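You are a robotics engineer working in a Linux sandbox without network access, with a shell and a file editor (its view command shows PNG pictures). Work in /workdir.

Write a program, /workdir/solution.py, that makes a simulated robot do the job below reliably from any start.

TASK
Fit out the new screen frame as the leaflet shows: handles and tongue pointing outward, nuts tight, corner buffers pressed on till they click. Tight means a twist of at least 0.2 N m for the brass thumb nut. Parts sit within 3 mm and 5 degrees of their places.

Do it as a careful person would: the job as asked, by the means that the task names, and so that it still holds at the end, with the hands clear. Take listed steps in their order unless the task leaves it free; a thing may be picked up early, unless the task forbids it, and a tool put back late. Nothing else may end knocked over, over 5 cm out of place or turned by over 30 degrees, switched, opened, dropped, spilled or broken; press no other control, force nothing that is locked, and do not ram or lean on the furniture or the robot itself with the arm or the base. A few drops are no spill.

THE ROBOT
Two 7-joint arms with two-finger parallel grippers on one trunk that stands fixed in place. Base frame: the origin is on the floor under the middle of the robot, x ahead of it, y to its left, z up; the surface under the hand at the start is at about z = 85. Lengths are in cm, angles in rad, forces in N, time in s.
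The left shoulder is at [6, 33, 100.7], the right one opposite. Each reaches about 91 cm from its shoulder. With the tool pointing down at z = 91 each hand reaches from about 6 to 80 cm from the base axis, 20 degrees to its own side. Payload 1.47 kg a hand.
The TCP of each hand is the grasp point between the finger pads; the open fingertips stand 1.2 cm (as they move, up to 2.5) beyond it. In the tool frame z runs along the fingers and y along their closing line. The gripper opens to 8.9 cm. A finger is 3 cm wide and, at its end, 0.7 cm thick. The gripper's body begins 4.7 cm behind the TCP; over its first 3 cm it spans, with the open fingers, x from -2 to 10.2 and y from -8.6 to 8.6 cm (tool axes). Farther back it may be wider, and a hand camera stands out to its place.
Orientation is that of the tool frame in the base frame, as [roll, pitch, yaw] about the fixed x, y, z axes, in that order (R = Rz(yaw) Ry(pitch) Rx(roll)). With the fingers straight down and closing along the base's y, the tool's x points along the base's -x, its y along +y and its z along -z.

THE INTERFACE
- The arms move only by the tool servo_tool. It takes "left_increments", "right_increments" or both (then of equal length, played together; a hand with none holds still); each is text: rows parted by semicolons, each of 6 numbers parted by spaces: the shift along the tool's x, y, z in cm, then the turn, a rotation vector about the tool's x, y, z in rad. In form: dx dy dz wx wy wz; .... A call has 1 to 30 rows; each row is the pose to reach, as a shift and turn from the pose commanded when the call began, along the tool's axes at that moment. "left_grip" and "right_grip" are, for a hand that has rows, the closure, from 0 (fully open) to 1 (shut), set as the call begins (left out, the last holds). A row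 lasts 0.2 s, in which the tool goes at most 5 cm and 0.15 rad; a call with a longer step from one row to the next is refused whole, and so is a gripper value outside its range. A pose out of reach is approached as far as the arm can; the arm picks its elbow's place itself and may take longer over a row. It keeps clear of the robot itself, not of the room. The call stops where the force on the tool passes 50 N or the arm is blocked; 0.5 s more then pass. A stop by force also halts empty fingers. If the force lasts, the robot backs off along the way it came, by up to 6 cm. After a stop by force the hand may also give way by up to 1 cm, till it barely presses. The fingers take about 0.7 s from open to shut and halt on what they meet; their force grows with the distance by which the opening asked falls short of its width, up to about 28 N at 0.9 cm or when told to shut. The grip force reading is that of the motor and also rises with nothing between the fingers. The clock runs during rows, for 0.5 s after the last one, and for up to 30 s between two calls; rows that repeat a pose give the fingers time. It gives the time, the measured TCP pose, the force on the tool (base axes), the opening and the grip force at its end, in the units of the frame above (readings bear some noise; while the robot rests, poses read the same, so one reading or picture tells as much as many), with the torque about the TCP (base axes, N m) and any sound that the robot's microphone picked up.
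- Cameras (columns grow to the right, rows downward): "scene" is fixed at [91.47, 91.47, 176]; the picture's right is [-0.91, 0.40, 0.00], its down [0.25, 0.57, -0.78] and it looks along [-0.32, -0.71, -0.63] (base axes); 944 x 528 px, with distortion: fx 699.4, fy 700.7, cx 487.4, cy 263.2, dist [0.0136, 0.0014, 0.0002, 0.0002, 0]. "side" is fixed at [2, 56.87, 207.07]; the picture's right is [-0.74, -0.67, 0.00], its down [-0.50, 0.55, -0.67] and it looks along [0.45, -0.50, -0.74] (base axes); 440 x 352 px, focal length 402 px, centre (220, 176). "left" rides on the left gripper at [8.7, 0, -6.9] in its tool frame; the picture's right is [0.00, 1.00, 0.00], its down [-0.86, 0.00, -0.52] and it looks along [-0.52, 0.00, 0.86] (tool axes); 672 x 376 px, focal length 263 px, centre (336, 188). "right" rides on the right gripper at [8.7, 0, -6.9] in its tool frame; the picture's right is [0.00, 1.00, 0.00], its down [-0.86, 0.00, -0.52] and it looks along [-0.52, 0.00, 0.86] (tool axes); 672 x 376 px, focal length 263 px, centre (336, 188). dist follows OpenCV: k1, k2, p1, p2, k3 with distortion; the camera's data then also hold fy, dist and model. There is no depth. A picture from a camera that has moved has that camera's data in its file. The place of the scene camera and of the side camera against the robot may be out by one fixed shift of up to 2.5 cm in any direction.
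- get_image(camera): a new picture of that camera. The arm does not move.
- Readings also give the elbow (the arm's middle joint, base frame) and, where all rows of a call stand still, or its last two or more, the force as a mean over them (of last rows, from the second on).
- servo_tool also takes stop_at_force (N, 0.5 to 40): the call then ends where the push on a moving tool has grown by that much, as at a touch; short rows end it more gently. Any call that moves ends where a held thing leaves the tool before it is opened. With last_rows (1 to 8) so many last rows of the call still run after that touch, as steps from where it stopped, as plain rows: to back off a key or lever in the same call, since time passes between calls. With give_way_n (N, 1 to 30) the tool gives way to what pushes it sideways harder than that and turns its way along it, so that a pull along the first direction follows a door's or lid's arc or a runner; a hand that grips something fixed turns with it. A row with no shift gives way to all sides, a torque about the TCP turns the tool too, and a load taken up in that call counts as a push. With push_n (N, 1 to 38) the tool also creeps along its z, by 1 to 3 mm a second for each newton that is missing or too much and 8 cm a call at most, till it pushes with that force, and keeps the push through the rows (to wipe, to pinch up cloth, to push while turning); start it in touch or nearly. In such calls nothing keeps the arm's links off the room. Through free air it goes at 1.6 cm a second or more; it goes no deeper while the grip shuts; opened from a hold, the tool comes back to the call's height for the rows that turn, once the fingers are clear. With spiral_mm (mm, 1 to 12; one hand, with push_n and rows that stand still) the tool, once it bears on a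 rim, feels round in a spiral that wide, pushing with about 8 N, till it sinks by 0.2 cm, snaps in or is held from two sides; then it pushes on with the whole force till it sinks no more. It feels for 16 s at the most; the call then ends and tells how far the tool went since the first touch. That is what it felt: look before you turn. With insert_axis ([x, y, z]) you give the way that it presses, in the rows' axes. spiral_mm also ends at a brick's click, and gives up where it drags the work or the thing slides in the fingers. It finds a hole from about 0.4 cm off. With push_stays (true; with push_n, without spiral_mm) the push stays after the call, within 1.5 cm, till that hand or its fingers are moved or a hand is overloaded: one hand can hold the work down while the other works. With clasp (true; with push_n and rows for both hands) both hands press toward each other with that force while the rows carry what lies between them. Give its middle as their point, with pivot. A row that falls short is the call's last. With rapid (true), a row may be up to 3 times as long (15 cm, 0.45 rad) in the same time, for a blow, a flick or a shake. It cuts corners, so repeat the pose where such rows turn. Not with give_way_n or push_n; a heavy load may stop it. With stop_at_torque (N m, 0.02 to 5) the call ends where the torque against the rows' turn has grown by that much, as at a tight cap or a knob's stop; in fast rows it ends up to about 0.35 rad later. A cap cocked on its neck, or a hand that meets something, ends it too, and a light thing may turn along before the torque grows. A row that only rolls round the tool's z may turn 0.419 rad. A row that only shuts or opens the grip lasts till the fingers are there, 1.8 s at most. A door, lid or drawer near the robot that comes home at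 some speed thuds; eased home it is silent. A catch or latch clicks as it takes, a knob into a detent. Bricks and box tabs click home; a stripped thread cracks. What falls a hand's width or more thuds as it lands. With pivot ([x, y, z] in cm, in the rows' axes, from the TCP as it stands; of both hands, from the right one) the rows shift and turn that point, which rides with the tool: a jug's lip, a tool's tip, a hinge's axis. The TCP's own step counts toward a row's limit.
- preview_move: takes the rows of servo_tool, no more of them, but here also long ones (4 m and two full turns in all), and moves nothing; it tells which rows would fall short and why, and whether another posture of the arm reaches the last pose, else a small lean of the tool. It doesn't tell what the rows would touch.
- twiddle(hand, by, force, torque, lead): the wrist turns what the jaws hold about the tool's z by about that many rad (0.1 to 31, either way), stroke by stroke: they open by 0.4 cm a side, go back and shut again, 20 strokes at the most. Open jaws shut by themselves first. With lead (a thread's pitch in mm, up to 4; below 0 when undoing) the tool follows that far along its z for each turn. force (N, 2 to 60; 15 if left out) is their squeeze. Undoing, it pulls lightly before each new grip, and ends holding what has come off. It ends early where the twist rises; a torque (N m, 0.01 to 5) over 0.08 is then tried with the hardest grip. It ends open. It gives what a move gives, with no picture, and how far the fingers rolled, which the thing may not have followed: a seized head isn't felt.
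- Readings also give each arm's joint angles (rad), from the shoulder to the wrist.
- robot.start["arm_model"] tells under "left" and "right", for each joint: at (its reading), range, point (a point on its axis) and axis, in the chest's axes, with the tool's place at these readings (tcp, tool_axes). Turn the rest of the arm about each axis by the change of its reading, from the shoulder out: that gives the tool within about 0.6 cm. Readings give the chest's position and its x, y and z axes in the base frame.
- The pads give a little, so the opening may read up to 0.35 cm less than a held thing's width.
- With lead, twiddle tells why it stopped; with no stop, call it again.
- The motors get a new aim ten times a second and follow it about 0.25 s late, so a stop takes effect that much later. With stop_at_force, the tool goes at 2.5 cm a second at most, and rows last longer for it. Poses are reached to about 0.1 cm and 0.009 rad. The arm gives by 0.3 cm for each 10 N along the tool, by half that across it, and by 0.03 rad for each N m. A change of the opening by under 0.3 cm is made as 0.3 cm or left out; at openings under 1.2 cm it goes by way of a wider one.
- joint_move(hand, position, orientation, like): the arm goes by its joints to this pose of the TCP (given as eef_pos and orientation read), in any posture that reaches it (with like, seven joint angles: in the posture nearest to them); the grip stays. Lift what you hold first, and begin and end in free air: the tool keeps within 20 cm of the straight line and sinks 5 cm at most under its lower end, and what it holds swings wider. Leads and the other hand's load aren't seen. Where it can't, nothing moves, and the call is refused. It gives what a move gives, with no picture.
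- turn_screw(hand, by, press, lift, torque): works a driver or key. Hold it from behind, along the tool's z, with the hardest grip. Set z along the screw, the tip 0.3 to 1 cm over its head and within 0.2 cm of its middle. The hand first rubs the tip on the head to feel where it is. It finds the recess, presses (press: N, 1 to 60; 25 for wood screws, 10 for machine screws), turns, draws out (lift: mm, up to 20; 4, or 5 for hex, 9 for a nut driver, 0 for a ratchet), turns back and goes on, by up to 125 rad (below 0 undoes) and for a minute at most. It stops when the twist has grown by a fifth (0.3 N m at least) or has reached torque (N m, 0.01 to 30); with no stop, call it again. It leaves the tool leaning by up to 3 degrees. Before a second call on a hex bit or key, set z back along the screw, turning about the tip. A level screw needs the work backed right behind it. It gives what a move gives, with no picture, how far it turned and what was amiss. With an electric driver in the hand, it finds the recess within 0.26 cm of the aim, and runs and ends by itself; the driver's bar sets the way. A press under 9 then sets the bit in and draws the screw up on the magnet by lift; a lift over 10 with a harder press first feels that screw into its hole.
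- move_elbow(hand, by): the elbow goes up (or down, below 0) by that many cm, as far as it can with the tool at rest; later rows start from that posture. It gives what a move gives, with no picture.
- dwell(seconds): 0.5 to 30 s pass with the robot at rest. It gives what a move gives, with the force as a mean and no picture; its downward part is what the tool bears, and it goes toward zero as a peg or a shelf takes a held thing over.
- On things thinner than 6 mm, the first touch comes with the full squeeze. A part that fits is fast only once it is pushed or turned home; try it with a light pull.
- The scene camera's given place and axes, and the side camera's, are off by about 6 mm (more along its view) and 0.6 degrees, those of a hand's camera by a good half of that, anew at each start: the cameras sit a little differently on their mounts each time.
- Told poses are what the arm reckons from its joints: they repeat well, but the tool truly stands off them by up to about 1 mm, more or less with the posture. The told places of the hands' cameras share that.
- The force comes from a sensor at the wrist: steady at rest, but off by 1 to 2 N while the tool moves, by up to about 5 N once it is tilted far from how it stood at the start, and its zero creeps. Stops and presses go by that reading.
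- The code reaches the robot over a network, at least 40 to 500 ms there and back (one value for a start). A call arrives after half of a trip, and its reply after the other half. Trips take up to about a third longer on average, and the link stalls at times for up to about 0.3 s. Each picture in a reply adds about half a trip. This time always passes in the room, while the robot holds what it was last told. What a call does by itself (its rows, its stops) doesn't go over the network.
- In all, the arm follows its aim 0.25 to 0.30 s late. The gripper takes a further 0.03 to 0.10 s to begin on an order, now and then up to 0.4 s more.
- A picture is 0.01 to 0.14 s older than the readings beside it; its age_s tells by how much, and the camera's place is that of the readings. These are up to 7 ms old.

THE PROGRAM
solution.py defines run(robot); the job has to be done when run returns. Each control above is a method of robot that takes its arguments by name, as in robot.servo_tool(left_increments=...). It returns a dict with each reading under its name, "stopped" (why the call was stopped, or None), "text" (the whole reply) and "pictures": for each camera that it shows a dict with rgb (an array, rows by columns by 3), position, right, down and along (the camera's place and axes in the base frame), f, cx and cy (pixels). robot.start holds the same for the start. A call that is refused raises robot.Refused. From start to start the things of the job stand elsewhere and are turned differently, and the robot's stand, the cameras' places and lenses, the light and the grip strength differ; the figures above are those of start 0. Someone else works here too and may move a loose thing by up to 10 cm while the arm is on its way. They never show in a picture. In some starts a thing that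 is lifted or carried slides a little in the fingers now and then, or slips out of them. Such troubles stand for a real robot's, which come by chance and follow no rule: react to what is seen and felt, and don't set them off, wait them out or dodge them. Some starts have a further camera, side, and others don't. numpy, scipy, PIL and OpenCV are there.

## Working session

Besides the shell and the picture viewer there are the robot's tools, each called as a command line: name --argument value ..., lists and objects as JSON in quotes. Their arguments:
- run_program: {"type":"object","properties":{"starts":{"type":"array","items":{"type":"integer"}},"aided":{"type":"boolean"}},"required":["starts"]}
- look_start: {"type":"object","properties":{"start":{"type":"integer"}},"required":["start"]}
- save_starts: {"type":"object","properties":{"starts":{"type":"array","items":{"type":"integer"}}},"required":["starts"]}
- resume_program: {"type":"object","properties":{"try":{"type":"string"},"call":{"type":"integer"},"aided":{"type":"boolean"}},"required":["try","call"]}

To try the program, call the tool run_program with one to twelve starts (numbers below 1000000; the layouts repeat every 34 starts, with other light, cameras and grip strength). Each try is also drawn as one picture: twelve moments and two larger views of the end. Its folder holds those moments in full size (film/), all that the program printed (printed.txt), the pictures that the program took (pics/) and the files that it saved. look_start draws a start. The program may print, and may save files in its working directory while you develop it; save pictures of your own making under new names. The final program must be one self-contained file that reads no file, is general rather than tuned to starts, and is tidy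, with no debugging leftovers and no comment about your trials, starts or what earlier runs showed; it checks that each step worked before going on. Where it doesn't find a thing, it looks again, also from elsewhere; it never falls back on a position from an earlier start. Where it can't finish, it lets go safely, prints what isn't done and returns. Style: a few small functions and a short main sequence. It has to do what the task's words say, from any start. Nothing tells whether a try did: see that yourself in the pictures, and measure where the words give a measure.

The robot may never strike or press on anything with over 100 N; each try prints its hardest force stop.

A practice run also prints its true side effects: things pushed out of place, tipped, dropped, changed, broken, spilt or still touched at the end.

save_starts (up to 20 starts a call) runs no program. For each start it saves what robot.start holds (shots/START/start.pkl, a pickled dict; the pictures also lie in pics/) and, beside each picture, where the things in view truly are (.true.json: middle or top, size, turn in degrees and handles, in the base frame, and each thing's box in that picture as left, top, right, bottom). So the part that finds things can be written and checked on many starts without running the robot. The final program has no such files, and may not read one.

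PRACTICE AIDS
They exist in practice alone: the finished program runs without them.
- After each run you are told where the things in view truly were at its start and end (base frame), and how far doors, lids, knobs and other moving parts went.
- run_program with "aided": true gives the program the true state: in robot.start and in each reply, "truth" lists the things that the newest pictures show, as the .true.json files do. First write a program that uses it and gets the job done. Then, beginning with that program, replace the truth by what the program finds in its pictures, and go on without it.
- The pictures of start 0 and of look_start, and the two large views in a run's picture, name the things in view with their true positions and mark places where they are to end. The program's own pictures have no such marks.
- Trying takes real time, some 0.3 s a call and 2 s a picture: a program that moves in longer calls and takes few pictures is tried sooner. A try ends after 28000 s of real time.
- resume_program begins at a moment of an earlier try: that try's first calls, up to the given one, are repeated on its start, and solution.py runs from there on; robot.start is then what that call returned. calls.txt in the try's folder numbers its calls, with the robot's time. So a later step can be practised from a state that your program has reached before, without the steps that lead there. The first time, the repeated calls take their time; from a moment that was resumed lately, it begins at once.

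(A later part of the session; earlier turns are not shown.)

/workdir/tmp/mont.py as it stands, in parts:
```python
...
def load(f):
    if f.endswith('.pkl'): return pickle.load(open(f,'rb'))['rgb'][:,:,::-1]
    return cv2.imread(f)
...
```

View /workdir/tmp/a.png

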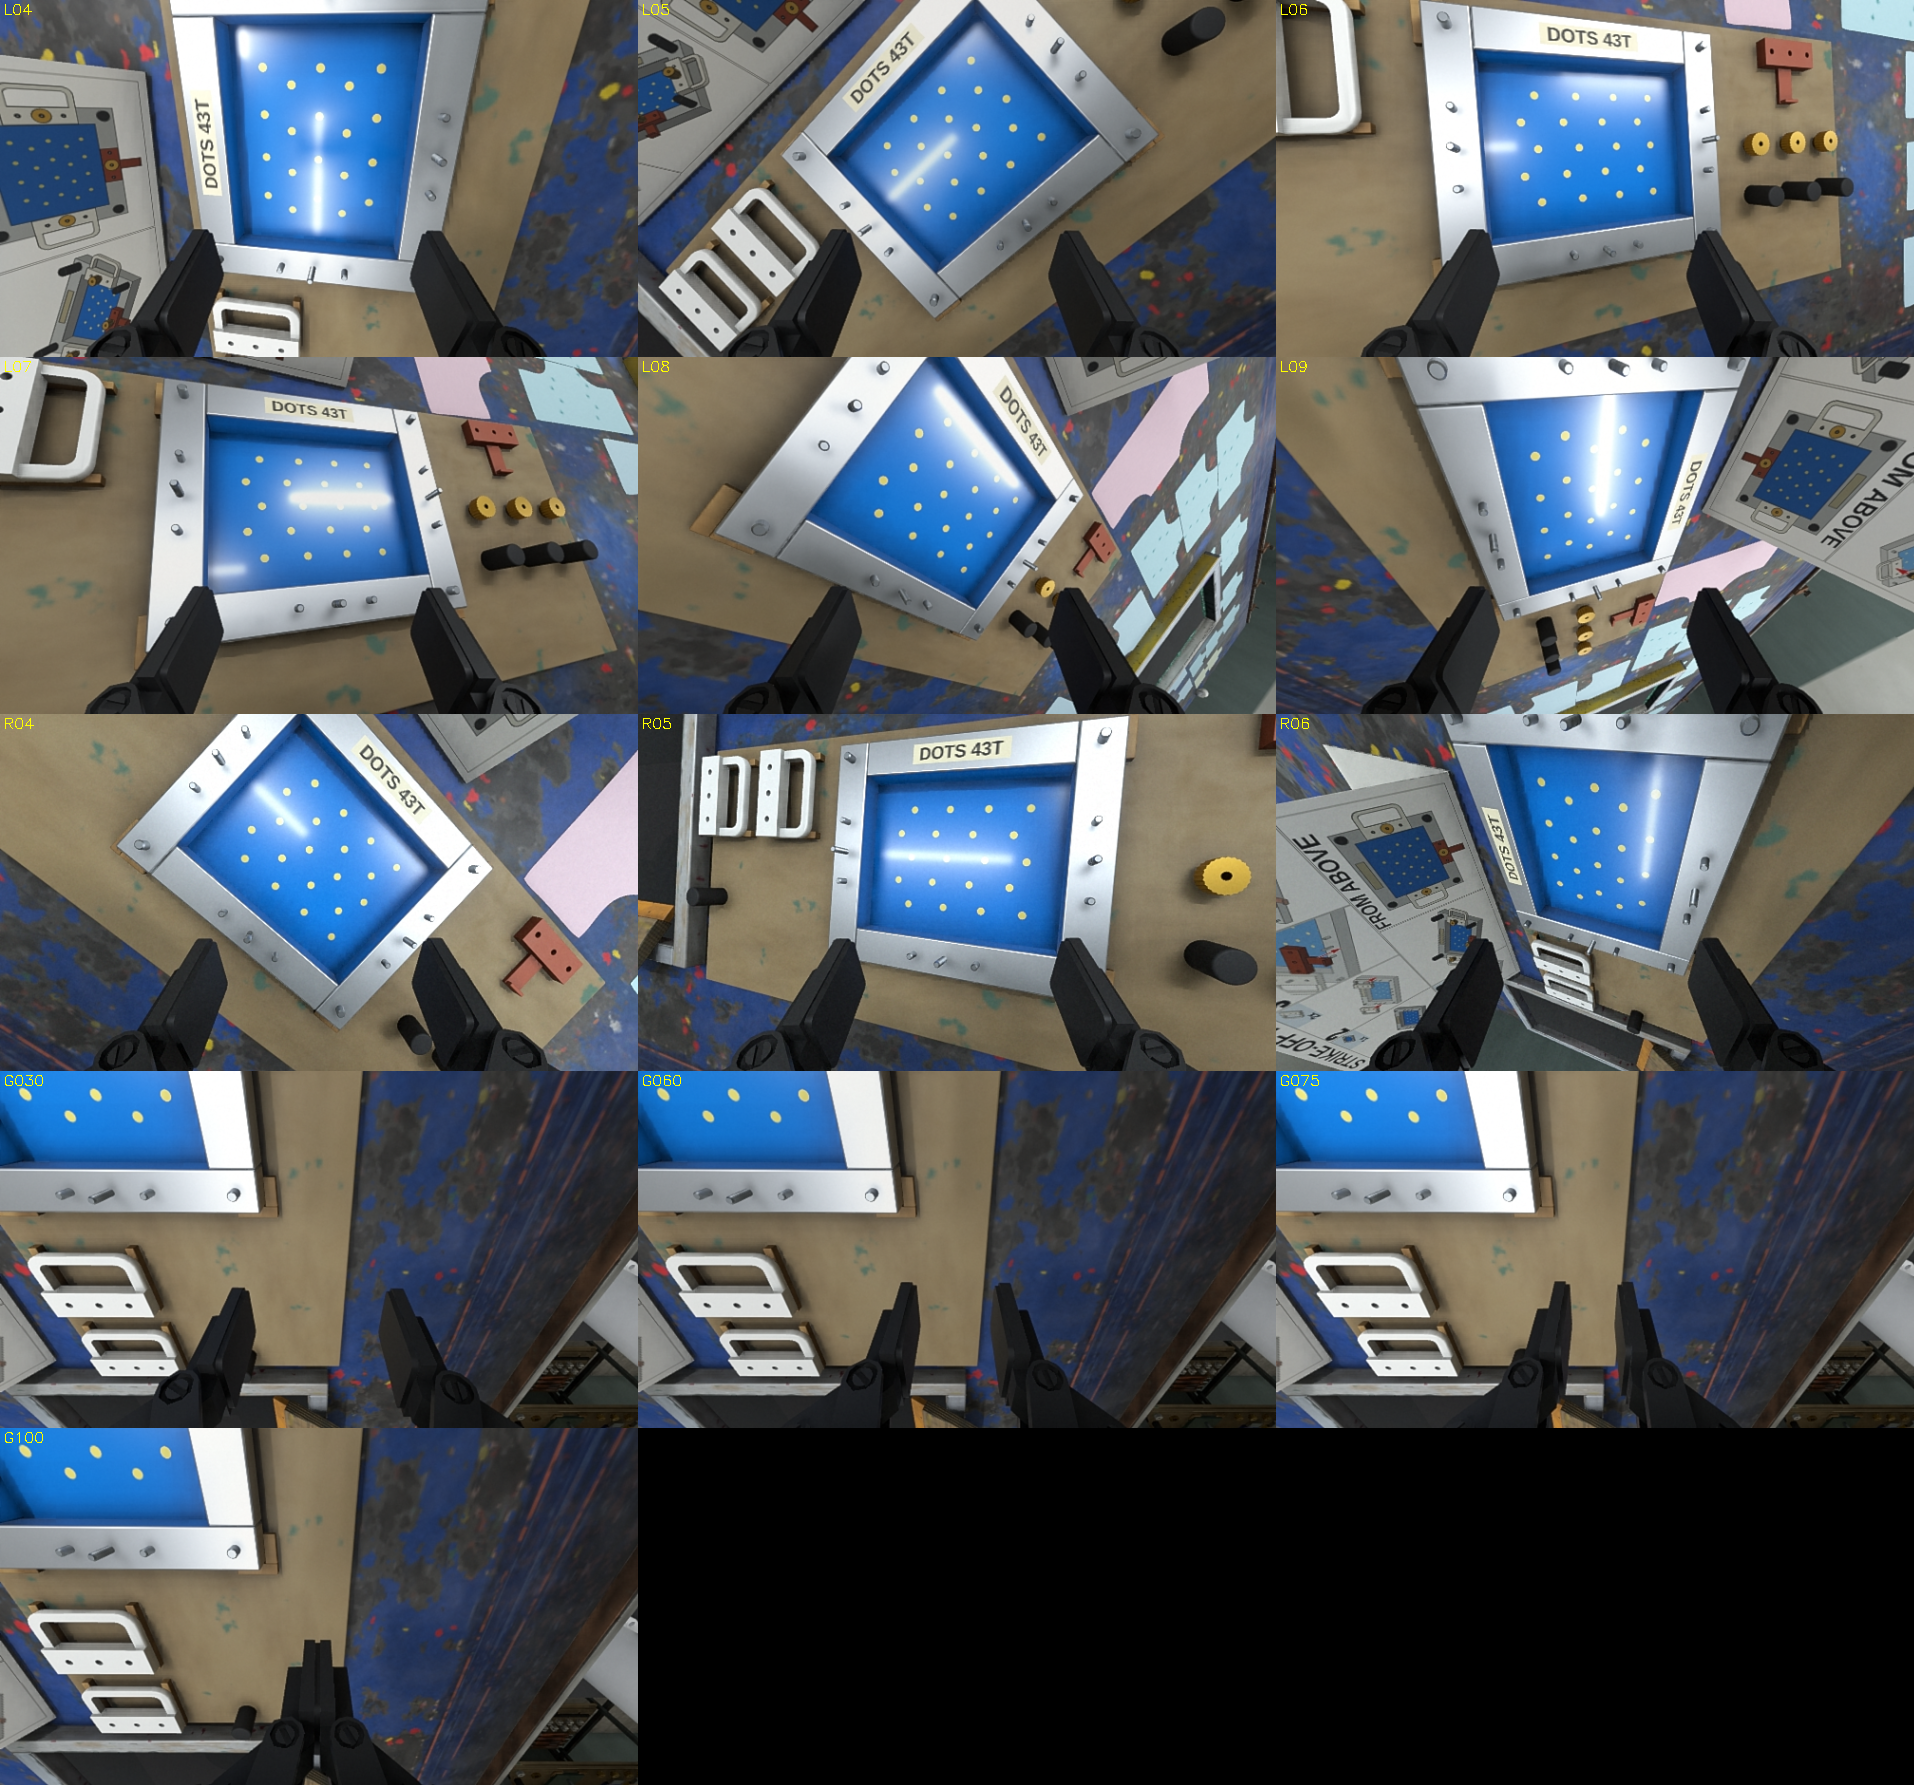

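View /workdir/tmp/b.png

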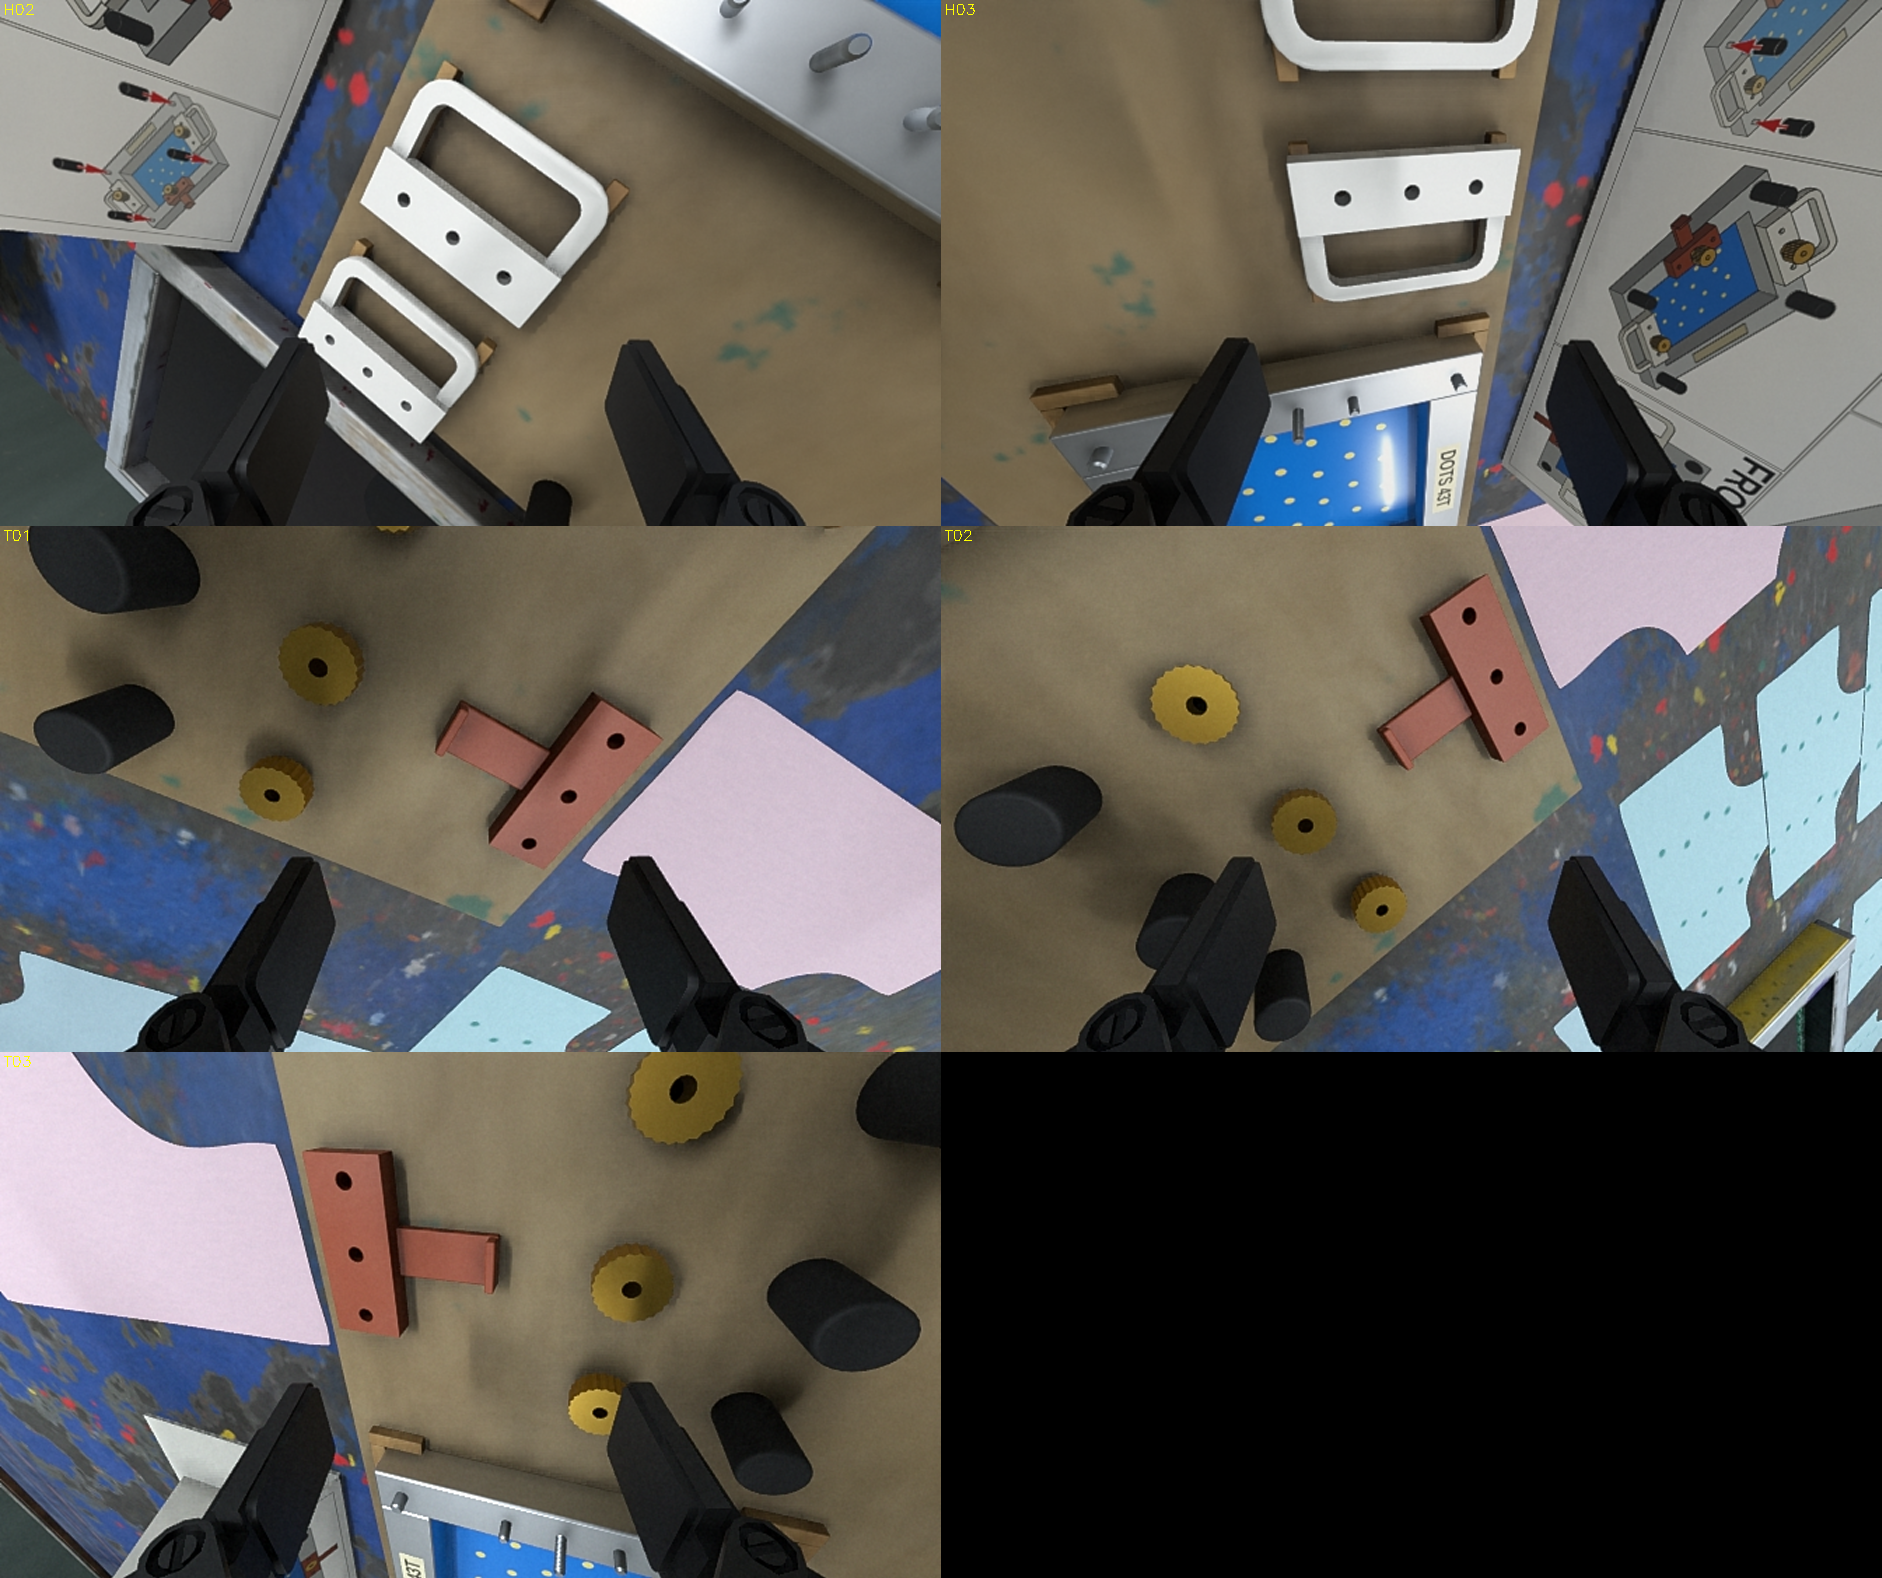

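```bash
cd /workdir; cat > tmp/vis0.py <<'E'
import pickle,glob,cv2,numpy as np
from scipy.spatial.transform import Rotation as Rot
from scipy.optimize import least_squares
np.set_printoptions(precision=3,suppress=True,linewidth=170)
def ld(f):
    d=pickle.load(open(f,'rb')); d['name']=f.split('/')[-1][:-4]
    d['C']=np.array([d['right'],d['down'],d['along']]).T
    u,_,v=np.linalg.svd(d['C']); d['C']=u@v
    return d
def cam(d,h=np.zeros(6)):
    return d['position']+d['C']@h[:3], d['C']@Rot.from_rotvec(h[3:6]).as_matrix()
def proj(d,X,h=np.zeros(6)):
    p,C=cam(d,h); Y=(np.atleast_2d(X)-p)@C
    f=d['f']*(1+(h[6] if len(h)>6 else 0))
    return Y[:,:2]/Y[:,2:]*f+[d['cx']-.5+(h[7] if len(h)>7 else 0),d['cy']-.5+(h[8] if len(h)>7 else 0)]
def back(d,uv,z,h=np.zeros(6)):
    p,C=cam(d,h); uv=np.atleast_2d(uv)
    r=np.c_[(uv-[d['cx']-.5,d['cy']-.5])/d['f'],np.ones(len(uv))]@C.T
    return p+r*((z-p[2])/r[:,2:])
def dots(rgb):
    a=cv2.GaussianBlur(rgb.astype(np.float32),(0,0),0.8)
    y=(a[...,0]+a[...,1])/2-a[...,2]
    bg=cv2.morphologyEx(y,cv2.MORPH_OPEN,cv2.getStructuringElement(cv2.MORPH_ELLIPSE,(23,23)))
    t=y-bg
    m=((t>-0.5*bg+25)&(bg<-45)).astype(np.uint8)
    n,lab,st,ce=cv2.connectedComponentsWithStats(m)
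    out=[]
    for i in range(1,n):
        x,yy,w,h,ar=st[i]
        if 8<ar<400 and ar>0.55*w*h and max(w,h)<2.5*min(w,h) and x>0 and yy>0 and x+w<rgb.shape[1] and yy+h<rgb.shape[0]: out.append(ce[i])
    return np.array(out).reshape(-1,2)
E
cat > tmp/t.py <<'E'
import sys; sys.path.insert(0,'tmp')
from vis0 import *
d=ld('runs/006_start3/L06.pkl')
print(d['R'].T@(d['position']-d['p']), d['R'].T@d['C'])
X=back(d,dots(d['rgb']),86.3); print(X[np.lexsort((X[:,1],np.round(X[:,0]/1.3)))]-[67.5,1,0])
E
python3 tmp/t.py
```

```text
[ 8.728  0.016 -6.963] [[ 0.    -0.855 -0.518]
 [ 1.    -0.     0.001]
 [-0.001 -0.518  0.855]]
[[-5.064 -6.344 86.3  ]
 [-5.028 -2.49  86.3  ]
 [-5.015  1.36  86.3  ]
 [-4.997  5.242 86.3  ]
 [-2.586 -5.025 86.3  ]
 [-2.549 -1.154 86.3  ]
 [-2.541  2.713 86.3  ]
 [-2.516  6.567 86.3  ]
 [-0.144 -6.378 86.3  ]
 [-0.136 -2.543 86.3  ]
 [-0.093  1.339 86.3  ]
 [-0.087  5.213 86.3  ]
 [ 2.294 -5.063 86.3  ]
 [ 2.325 -1.198 86.3  ]
 [ 2.34   2.669 86.3  ]
 [ 2.379  6.558 86.3  ]
 [ 4.748 -6.424 86.3  ]
 [ 4.762 -2.579 86.3  ]
 [ 4.81   1.302 86.3  ]
 [ 4.841  5.196 86.3  ]]
```

```bash
cd /workdir; cat > tmp/ba.py <<'E'
import sys; sys.path.insert(0,'tmp')
from vis0 import *
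D=[ld(f) for f in sorted(glob.glob('runs/006_start3/[LR]*.pkl')+glob.glob('runs/006_start3/G000.pkl')+glob.glob('runs/006_start3/[H]03.pkl'))]
G0=np.array([[(i-2)*2.42,(j-1.5)*3.84+(0.65 if i%2 else -0.65),0] for i in range(5) for j in range(4)])+[67.5,1,86.3]
for d in D:
    uv=dots(d['rgb']); X=back(d,uv,86.3); dd=np.linalg.norm(X[:,None]-G0,axis=2); ok=dd.min(1)<1.0
    d['uv']=uv[ok]; d['id']=dd.argmin(1)[ok]; d['s']=int(d['name'][0]=='R')
    print(d['name'],len(uv),ok.sum())
def un(x):
    G=np.c_[x[18:58].reshape(20,2),np.full(20,x[58])]
    return x[:18].reshape(2,9),G,x[59:].reshape(-1,6)
def res(x,W=1):
    H,G,E=un(x); r=[]
    for d,e in zip(D,E):
        h=H[d['s']].copy(); h[:6]+=e
        r.append((proj(d,G[d['id']],h)-d['uv']).ravel()/0.15)
    return np.r_[np.concatenate(r),(E/[.04,.04,.04,.001,.001,.001]).ravel(),(H/[.3,.3,.3,.006,.006,.006,.02,2,2]).ravel()]
x=np.r_[np.zeros(18),G0[:,:2].ravel(),86.3,np.zeros(6*len(D))]
s=least_squares(res,x,loss='soft_l1',x_scale='jac'); H,G,E=un(s.x)
print(H); print((G-[67.5,1,0]).reshape(5,-1)); print(E*[10,10,10,1e3,1e3,1e3]); n=sum(len(d['uv'])*2 for d in D); print(np.median(np.abs(s.fun[:n]))*.15,s.cost)
pickle.dump((H,G,{d['name']:e for d,e in zip(D,E)}),open('tmp/ba.pkl','wb'))
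E
python3 tmp/ba.py
```

```text
G000 10 5
H03 15 13
L04 37 19
L05 20 20
L06 20 20
L07 15 15
L08 20 18
L09 17 15
R04 21 20
R05 23 17
R06 22 20
[[ 0.007 -0.208  0.229  0.001  0.005 -0.006 -0.004  0.07  -0.531]
 [-0.029  0.022  0.002  0.     0.002  0.003 -0.     0.305  0.085]]
[[-4.845 -6.453 86.351 -4.839 -2.611 86.351 -4.836  1.232 86.351 -4.84   5.093 86.351]
 [-2.401 -5.111 86.351 -2.395 -1.252 86.351 -2.402  2.588 86.351 -2.403  6.425 86.351]
 [ 0.022 -6.45  86.351  0.024 -2.602 86.351  0.028  1.238 86.351  0.023  5.098 86.351]
 [ 2.466 -5.106 86.351  2.46  -1.254 86.351  2.453  2.587 86.351  2.462  6.43  86.351]
 [ 4.906 -6.442 86.351  4.898 -2.606 86.351  4.901  1.24  86.351  4.897  5.097 86.351]]
[[-0.069  0.125 -0.081 -0.03  -0.242 -0.05 ]
 [ 0.15  -0.055  0.114  0.014  0.834  0.122]
 [ 0.174 -0.174 -0.214 -0.017  0.154 -0.133]
 [-0.108 -0.337 -0.053  0.441 -0.262 -0.541]
 [-0.104  0.097  0.059 -0.32   0.077 -0.461]
 [ 0.106  0.195  0.069 -0.3    0.104  0.286]
 [-0.054 -0.051  0.12   0.134 -0.059 -0.262]
 [-0.075  0.106  0.002  0.123 -0.341  1.4  ]
 [ 0.044 -0.297 -0.124  0.391  0.364 -1.024]
 [-0.112  0.114  0.105 -0.042 -0.131  0.658]
 [ 0.059  0.14   0.017 -0.327 -0.164  0.254]]
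0.06003560229805238 76.91131128149134
```

```bash
cd /workdir; cat > tmp/ortho.py <<'E'
import sys; sys.path.insert(0,'tmp')
from vis0 import *
H,G,E=pickle.load(open('tmp/ba.pkl','rb'))
def hh(d):
    h=H[int(d['name'][0] in 'RT')].copy(); h[:6]+=E.get(d['name'],0); return h
def slab(d,o,a,b,wa,wb,res):
    """image of the plane o+s*a+t*b; s to the right, t up"""
    s,t=np.meshgrid(np.arange(-wa,wa,1/res),np.arange(wb,-wb,-1/res))
    X=np.array(o)+s[...,None]*np.array(a)+t[...,None]*np.array(b)
    uv=proj(d,X.reshape(-1,3),hh(d)).reshape(*s.shape,2).astype(np.float32)
    im=cv2.remap(d['rgb'][:,:,::-1].copy(),uv[...,0],uv[...,1],cv2.INTER_CUBIC)
    for k in range(-int(wa),int(wa)+1):
        for l in range(-int(wb),int(wb)+1):
            cv2.drawMarker(im,(int(round((wa+k)*res)),int(round((wb-l)*res))),(0,0,255) if k or l else (0,255,0),cv2.MARKER_CROSS,7,1)
    cv2.putText(im,d['name'],(3,14),0,0.5,(0,255,255),1)
    return im
def L(n): return ld(f'runs/006_start3/{n}.pkl')
E
cat > tmp/t.py <<'E'
import sys; sys.path.insert(0,'tmp')
from ortho import *
r=[]
r.append(np.hstack([slab(L('G000'),[67.5,12.5,89],[1,0,0],[0,0,1],11.5,4,75)]))
r.append(np.hstack([slab(L('H03'),[67.5,12.5,89],[1,0,0],[0,0,1],11.5,4,75)]))
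r.append(np.hstack([slab(L('L06'),[67.5,-10.5,89],[1,0,0],[0,0,1],11.5,4,75)]))
cv2.imwrite('tmp/a.png',np.vstack(r))
cv2.imwrite('tmp/b.png',np.hstack([slab(L(n),[67.5,1,88.7],[0,-1,0],[1,0,0],14,12,33) for n in ('L06','R05')]))
E
python3 tmp/t.py
```

```text
(no output)
```

View /workdir/tmp/a.png

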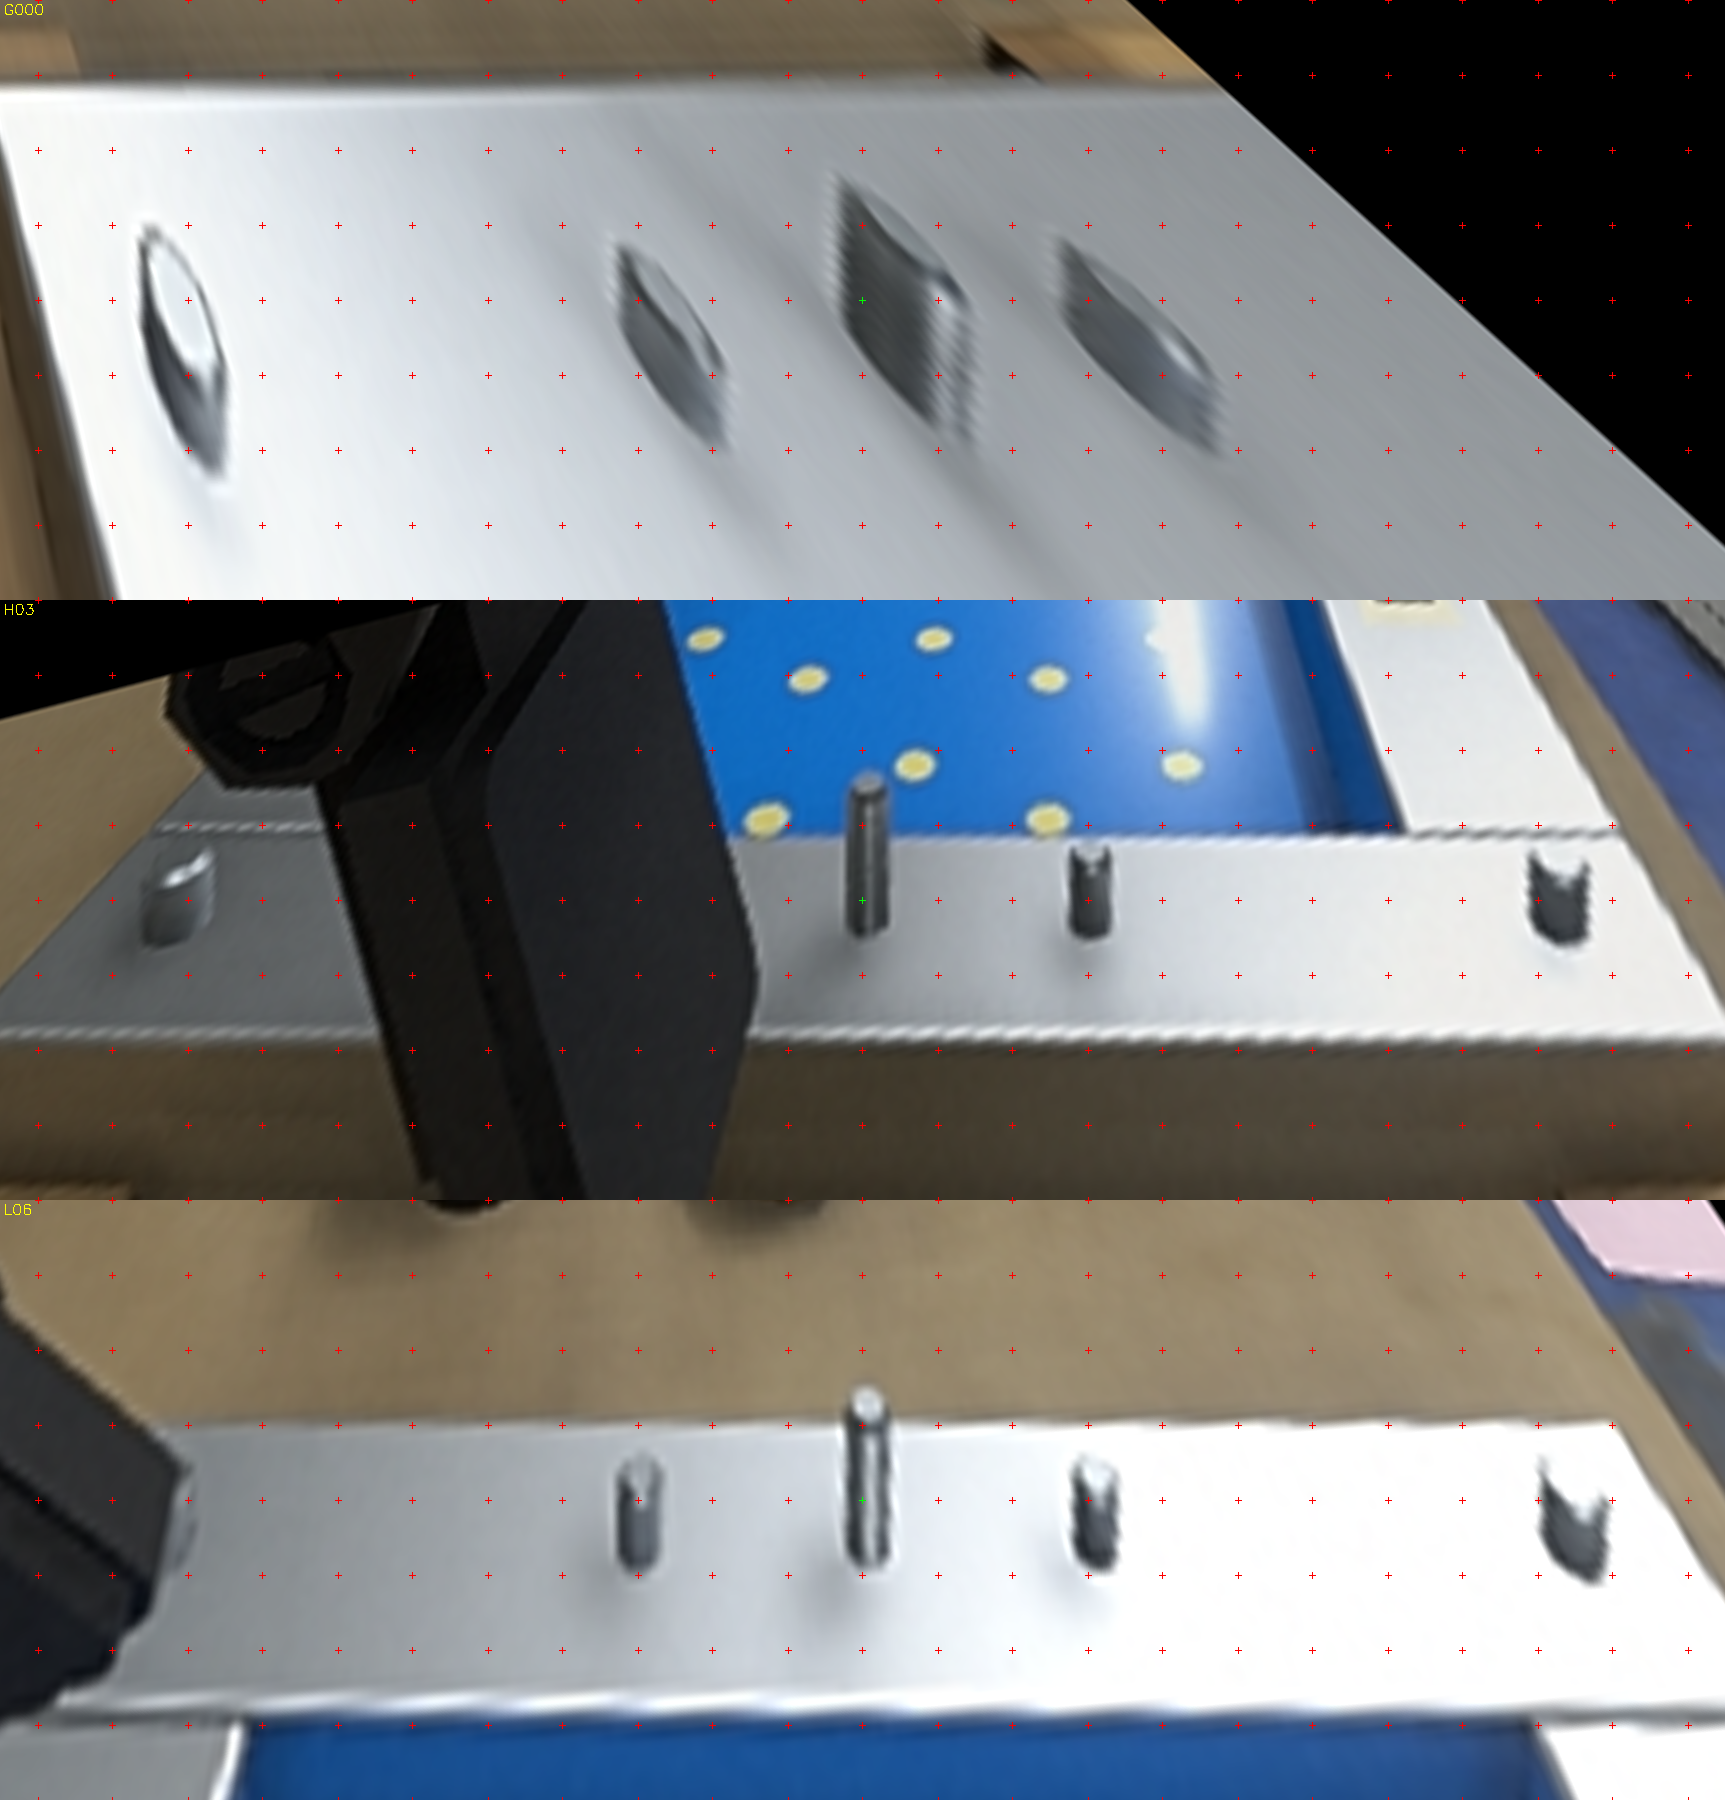

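View /workdir/tmp/b.png

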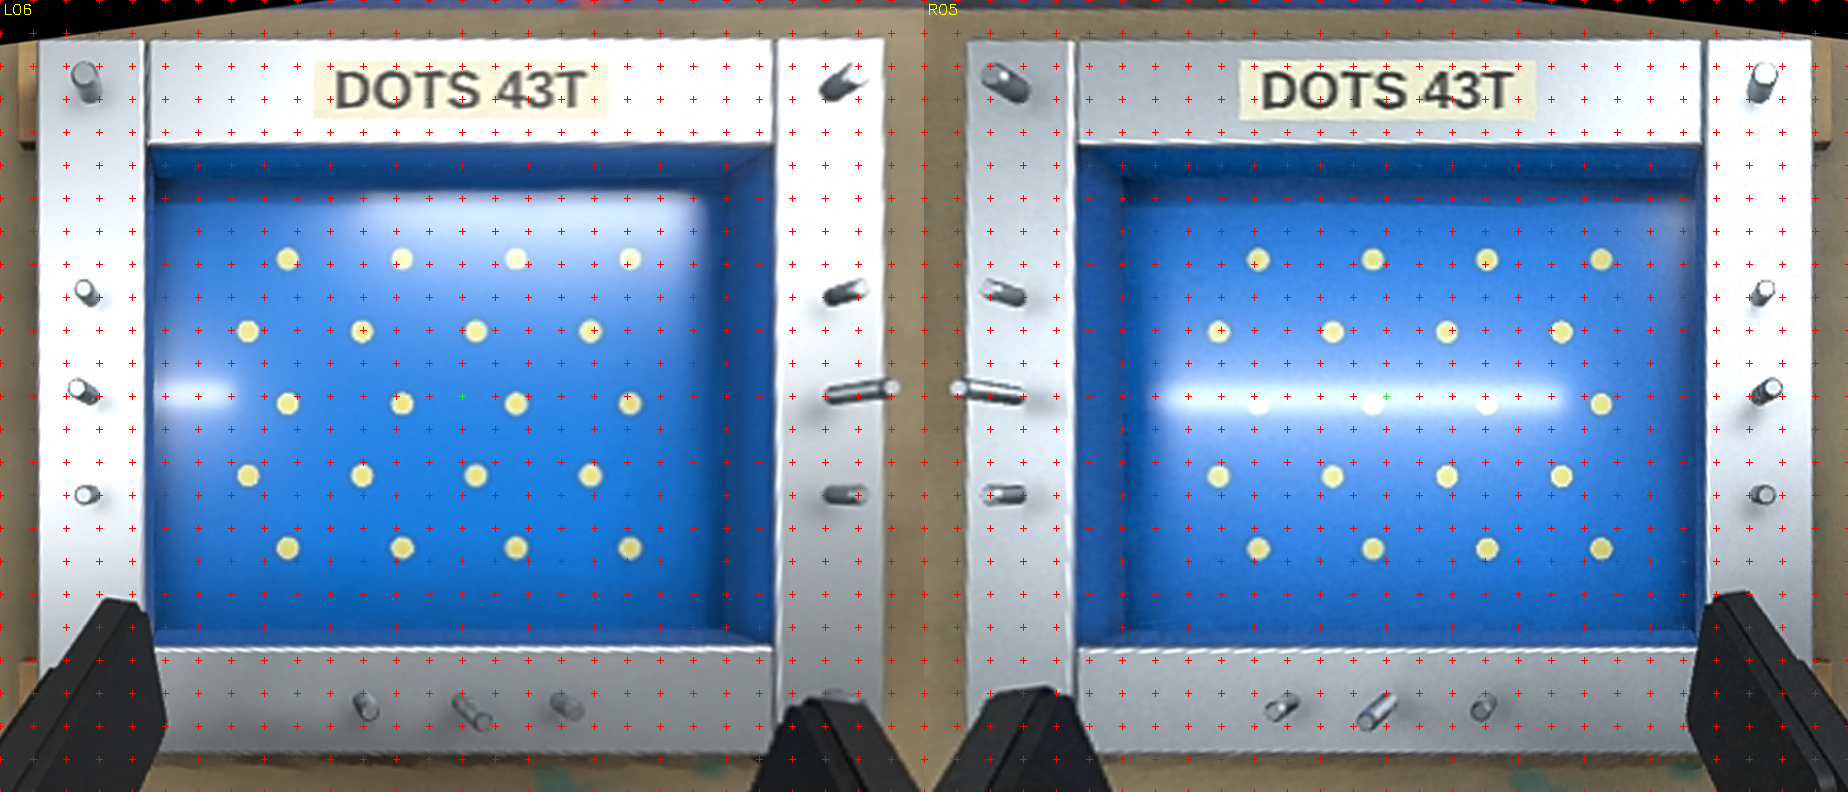

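```bash
cd /workdir; cat > tmp/t.py <<'E'
import sys; sys.path.insert(0,'tmp')
from ortho import *
c=np.array([67.53,0.99,0])
P=[(sx*9.4,sy*11.4,.4,1.0) for sx in(-1,1) for sy in (-1,1)]
for a,b in ((0,11.4),(0,-11.4)): P+=[(a,b,.3,2.1),(a+3,b,.3,1.0),(a-3,b,.3,1.0)]
P+=[(-9.4,0,.3,2.1),(-9.4,3,.3,1),(-9.4,-3,.3,1)]
t=np.linspace(0,6.2832,40)
tiles=[]
for n in ('G000','H03','H02','L04','L05','L06','L07','L08','L09','R04','R05','R06','T03'):
    d=L(n)
    for x,y,r,h in P:
        m=proj(d,c+[x,y,88.4+h/2],hh(d))[0]; dist=np.linalg.norm(c+[x,y,89]-d['position'])
        if not(15<m[0]<657 and 12<m[1]<260) or dist>21: continue
        K=200/(3.2*263/dist)
        M=np.array([[K,0,100-K*m[0]],[0,K,100-K*m[1]]])
        im=cv2.warpAffine(d['rgb'][:,:,::-1].copy(),M,(200,200),flags=cv2.INTER_CUBIC)
        for z in (88.4,88.4+h):
            uv=proj(d,c+np.c_[x+r*np.cos(t),y+r*np.sin(t),z+0*t],hh(d))@M[:,:2].T+M[:,2]
            cv2.polylines(im,[np.int32(uv*16)],True,(0,0,255),1,cv2.LINE_AA,4)
        cv2.putText(im,f'{n} {x},{y}',(3,14),0,0.5,(0,255,255),1); tiles.append(im)
while len(tiles)%9: tiles.append(tiles[0]*0)
cv2.imwrite('tmp/a.png',np.vstack([np.hstack(tiles[i:i+9]) for i in range(0,len(tiles),9)]))
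cv2.imwrite('tmp/b.png',np.vstack([np.hstack([slab(L(n),[74,22.2,88.2],[0,-1,0],[1,0,0],6,6,60) for n in ('H02','H03')]),np.hstack([slab(L(n),[75.8,-25,87.4],[0,-1,0],[1,0,0],6,6,60) for n in ('T02','T03')])]))
E
python3 tmp/t.py
```

```text
(no output)
```

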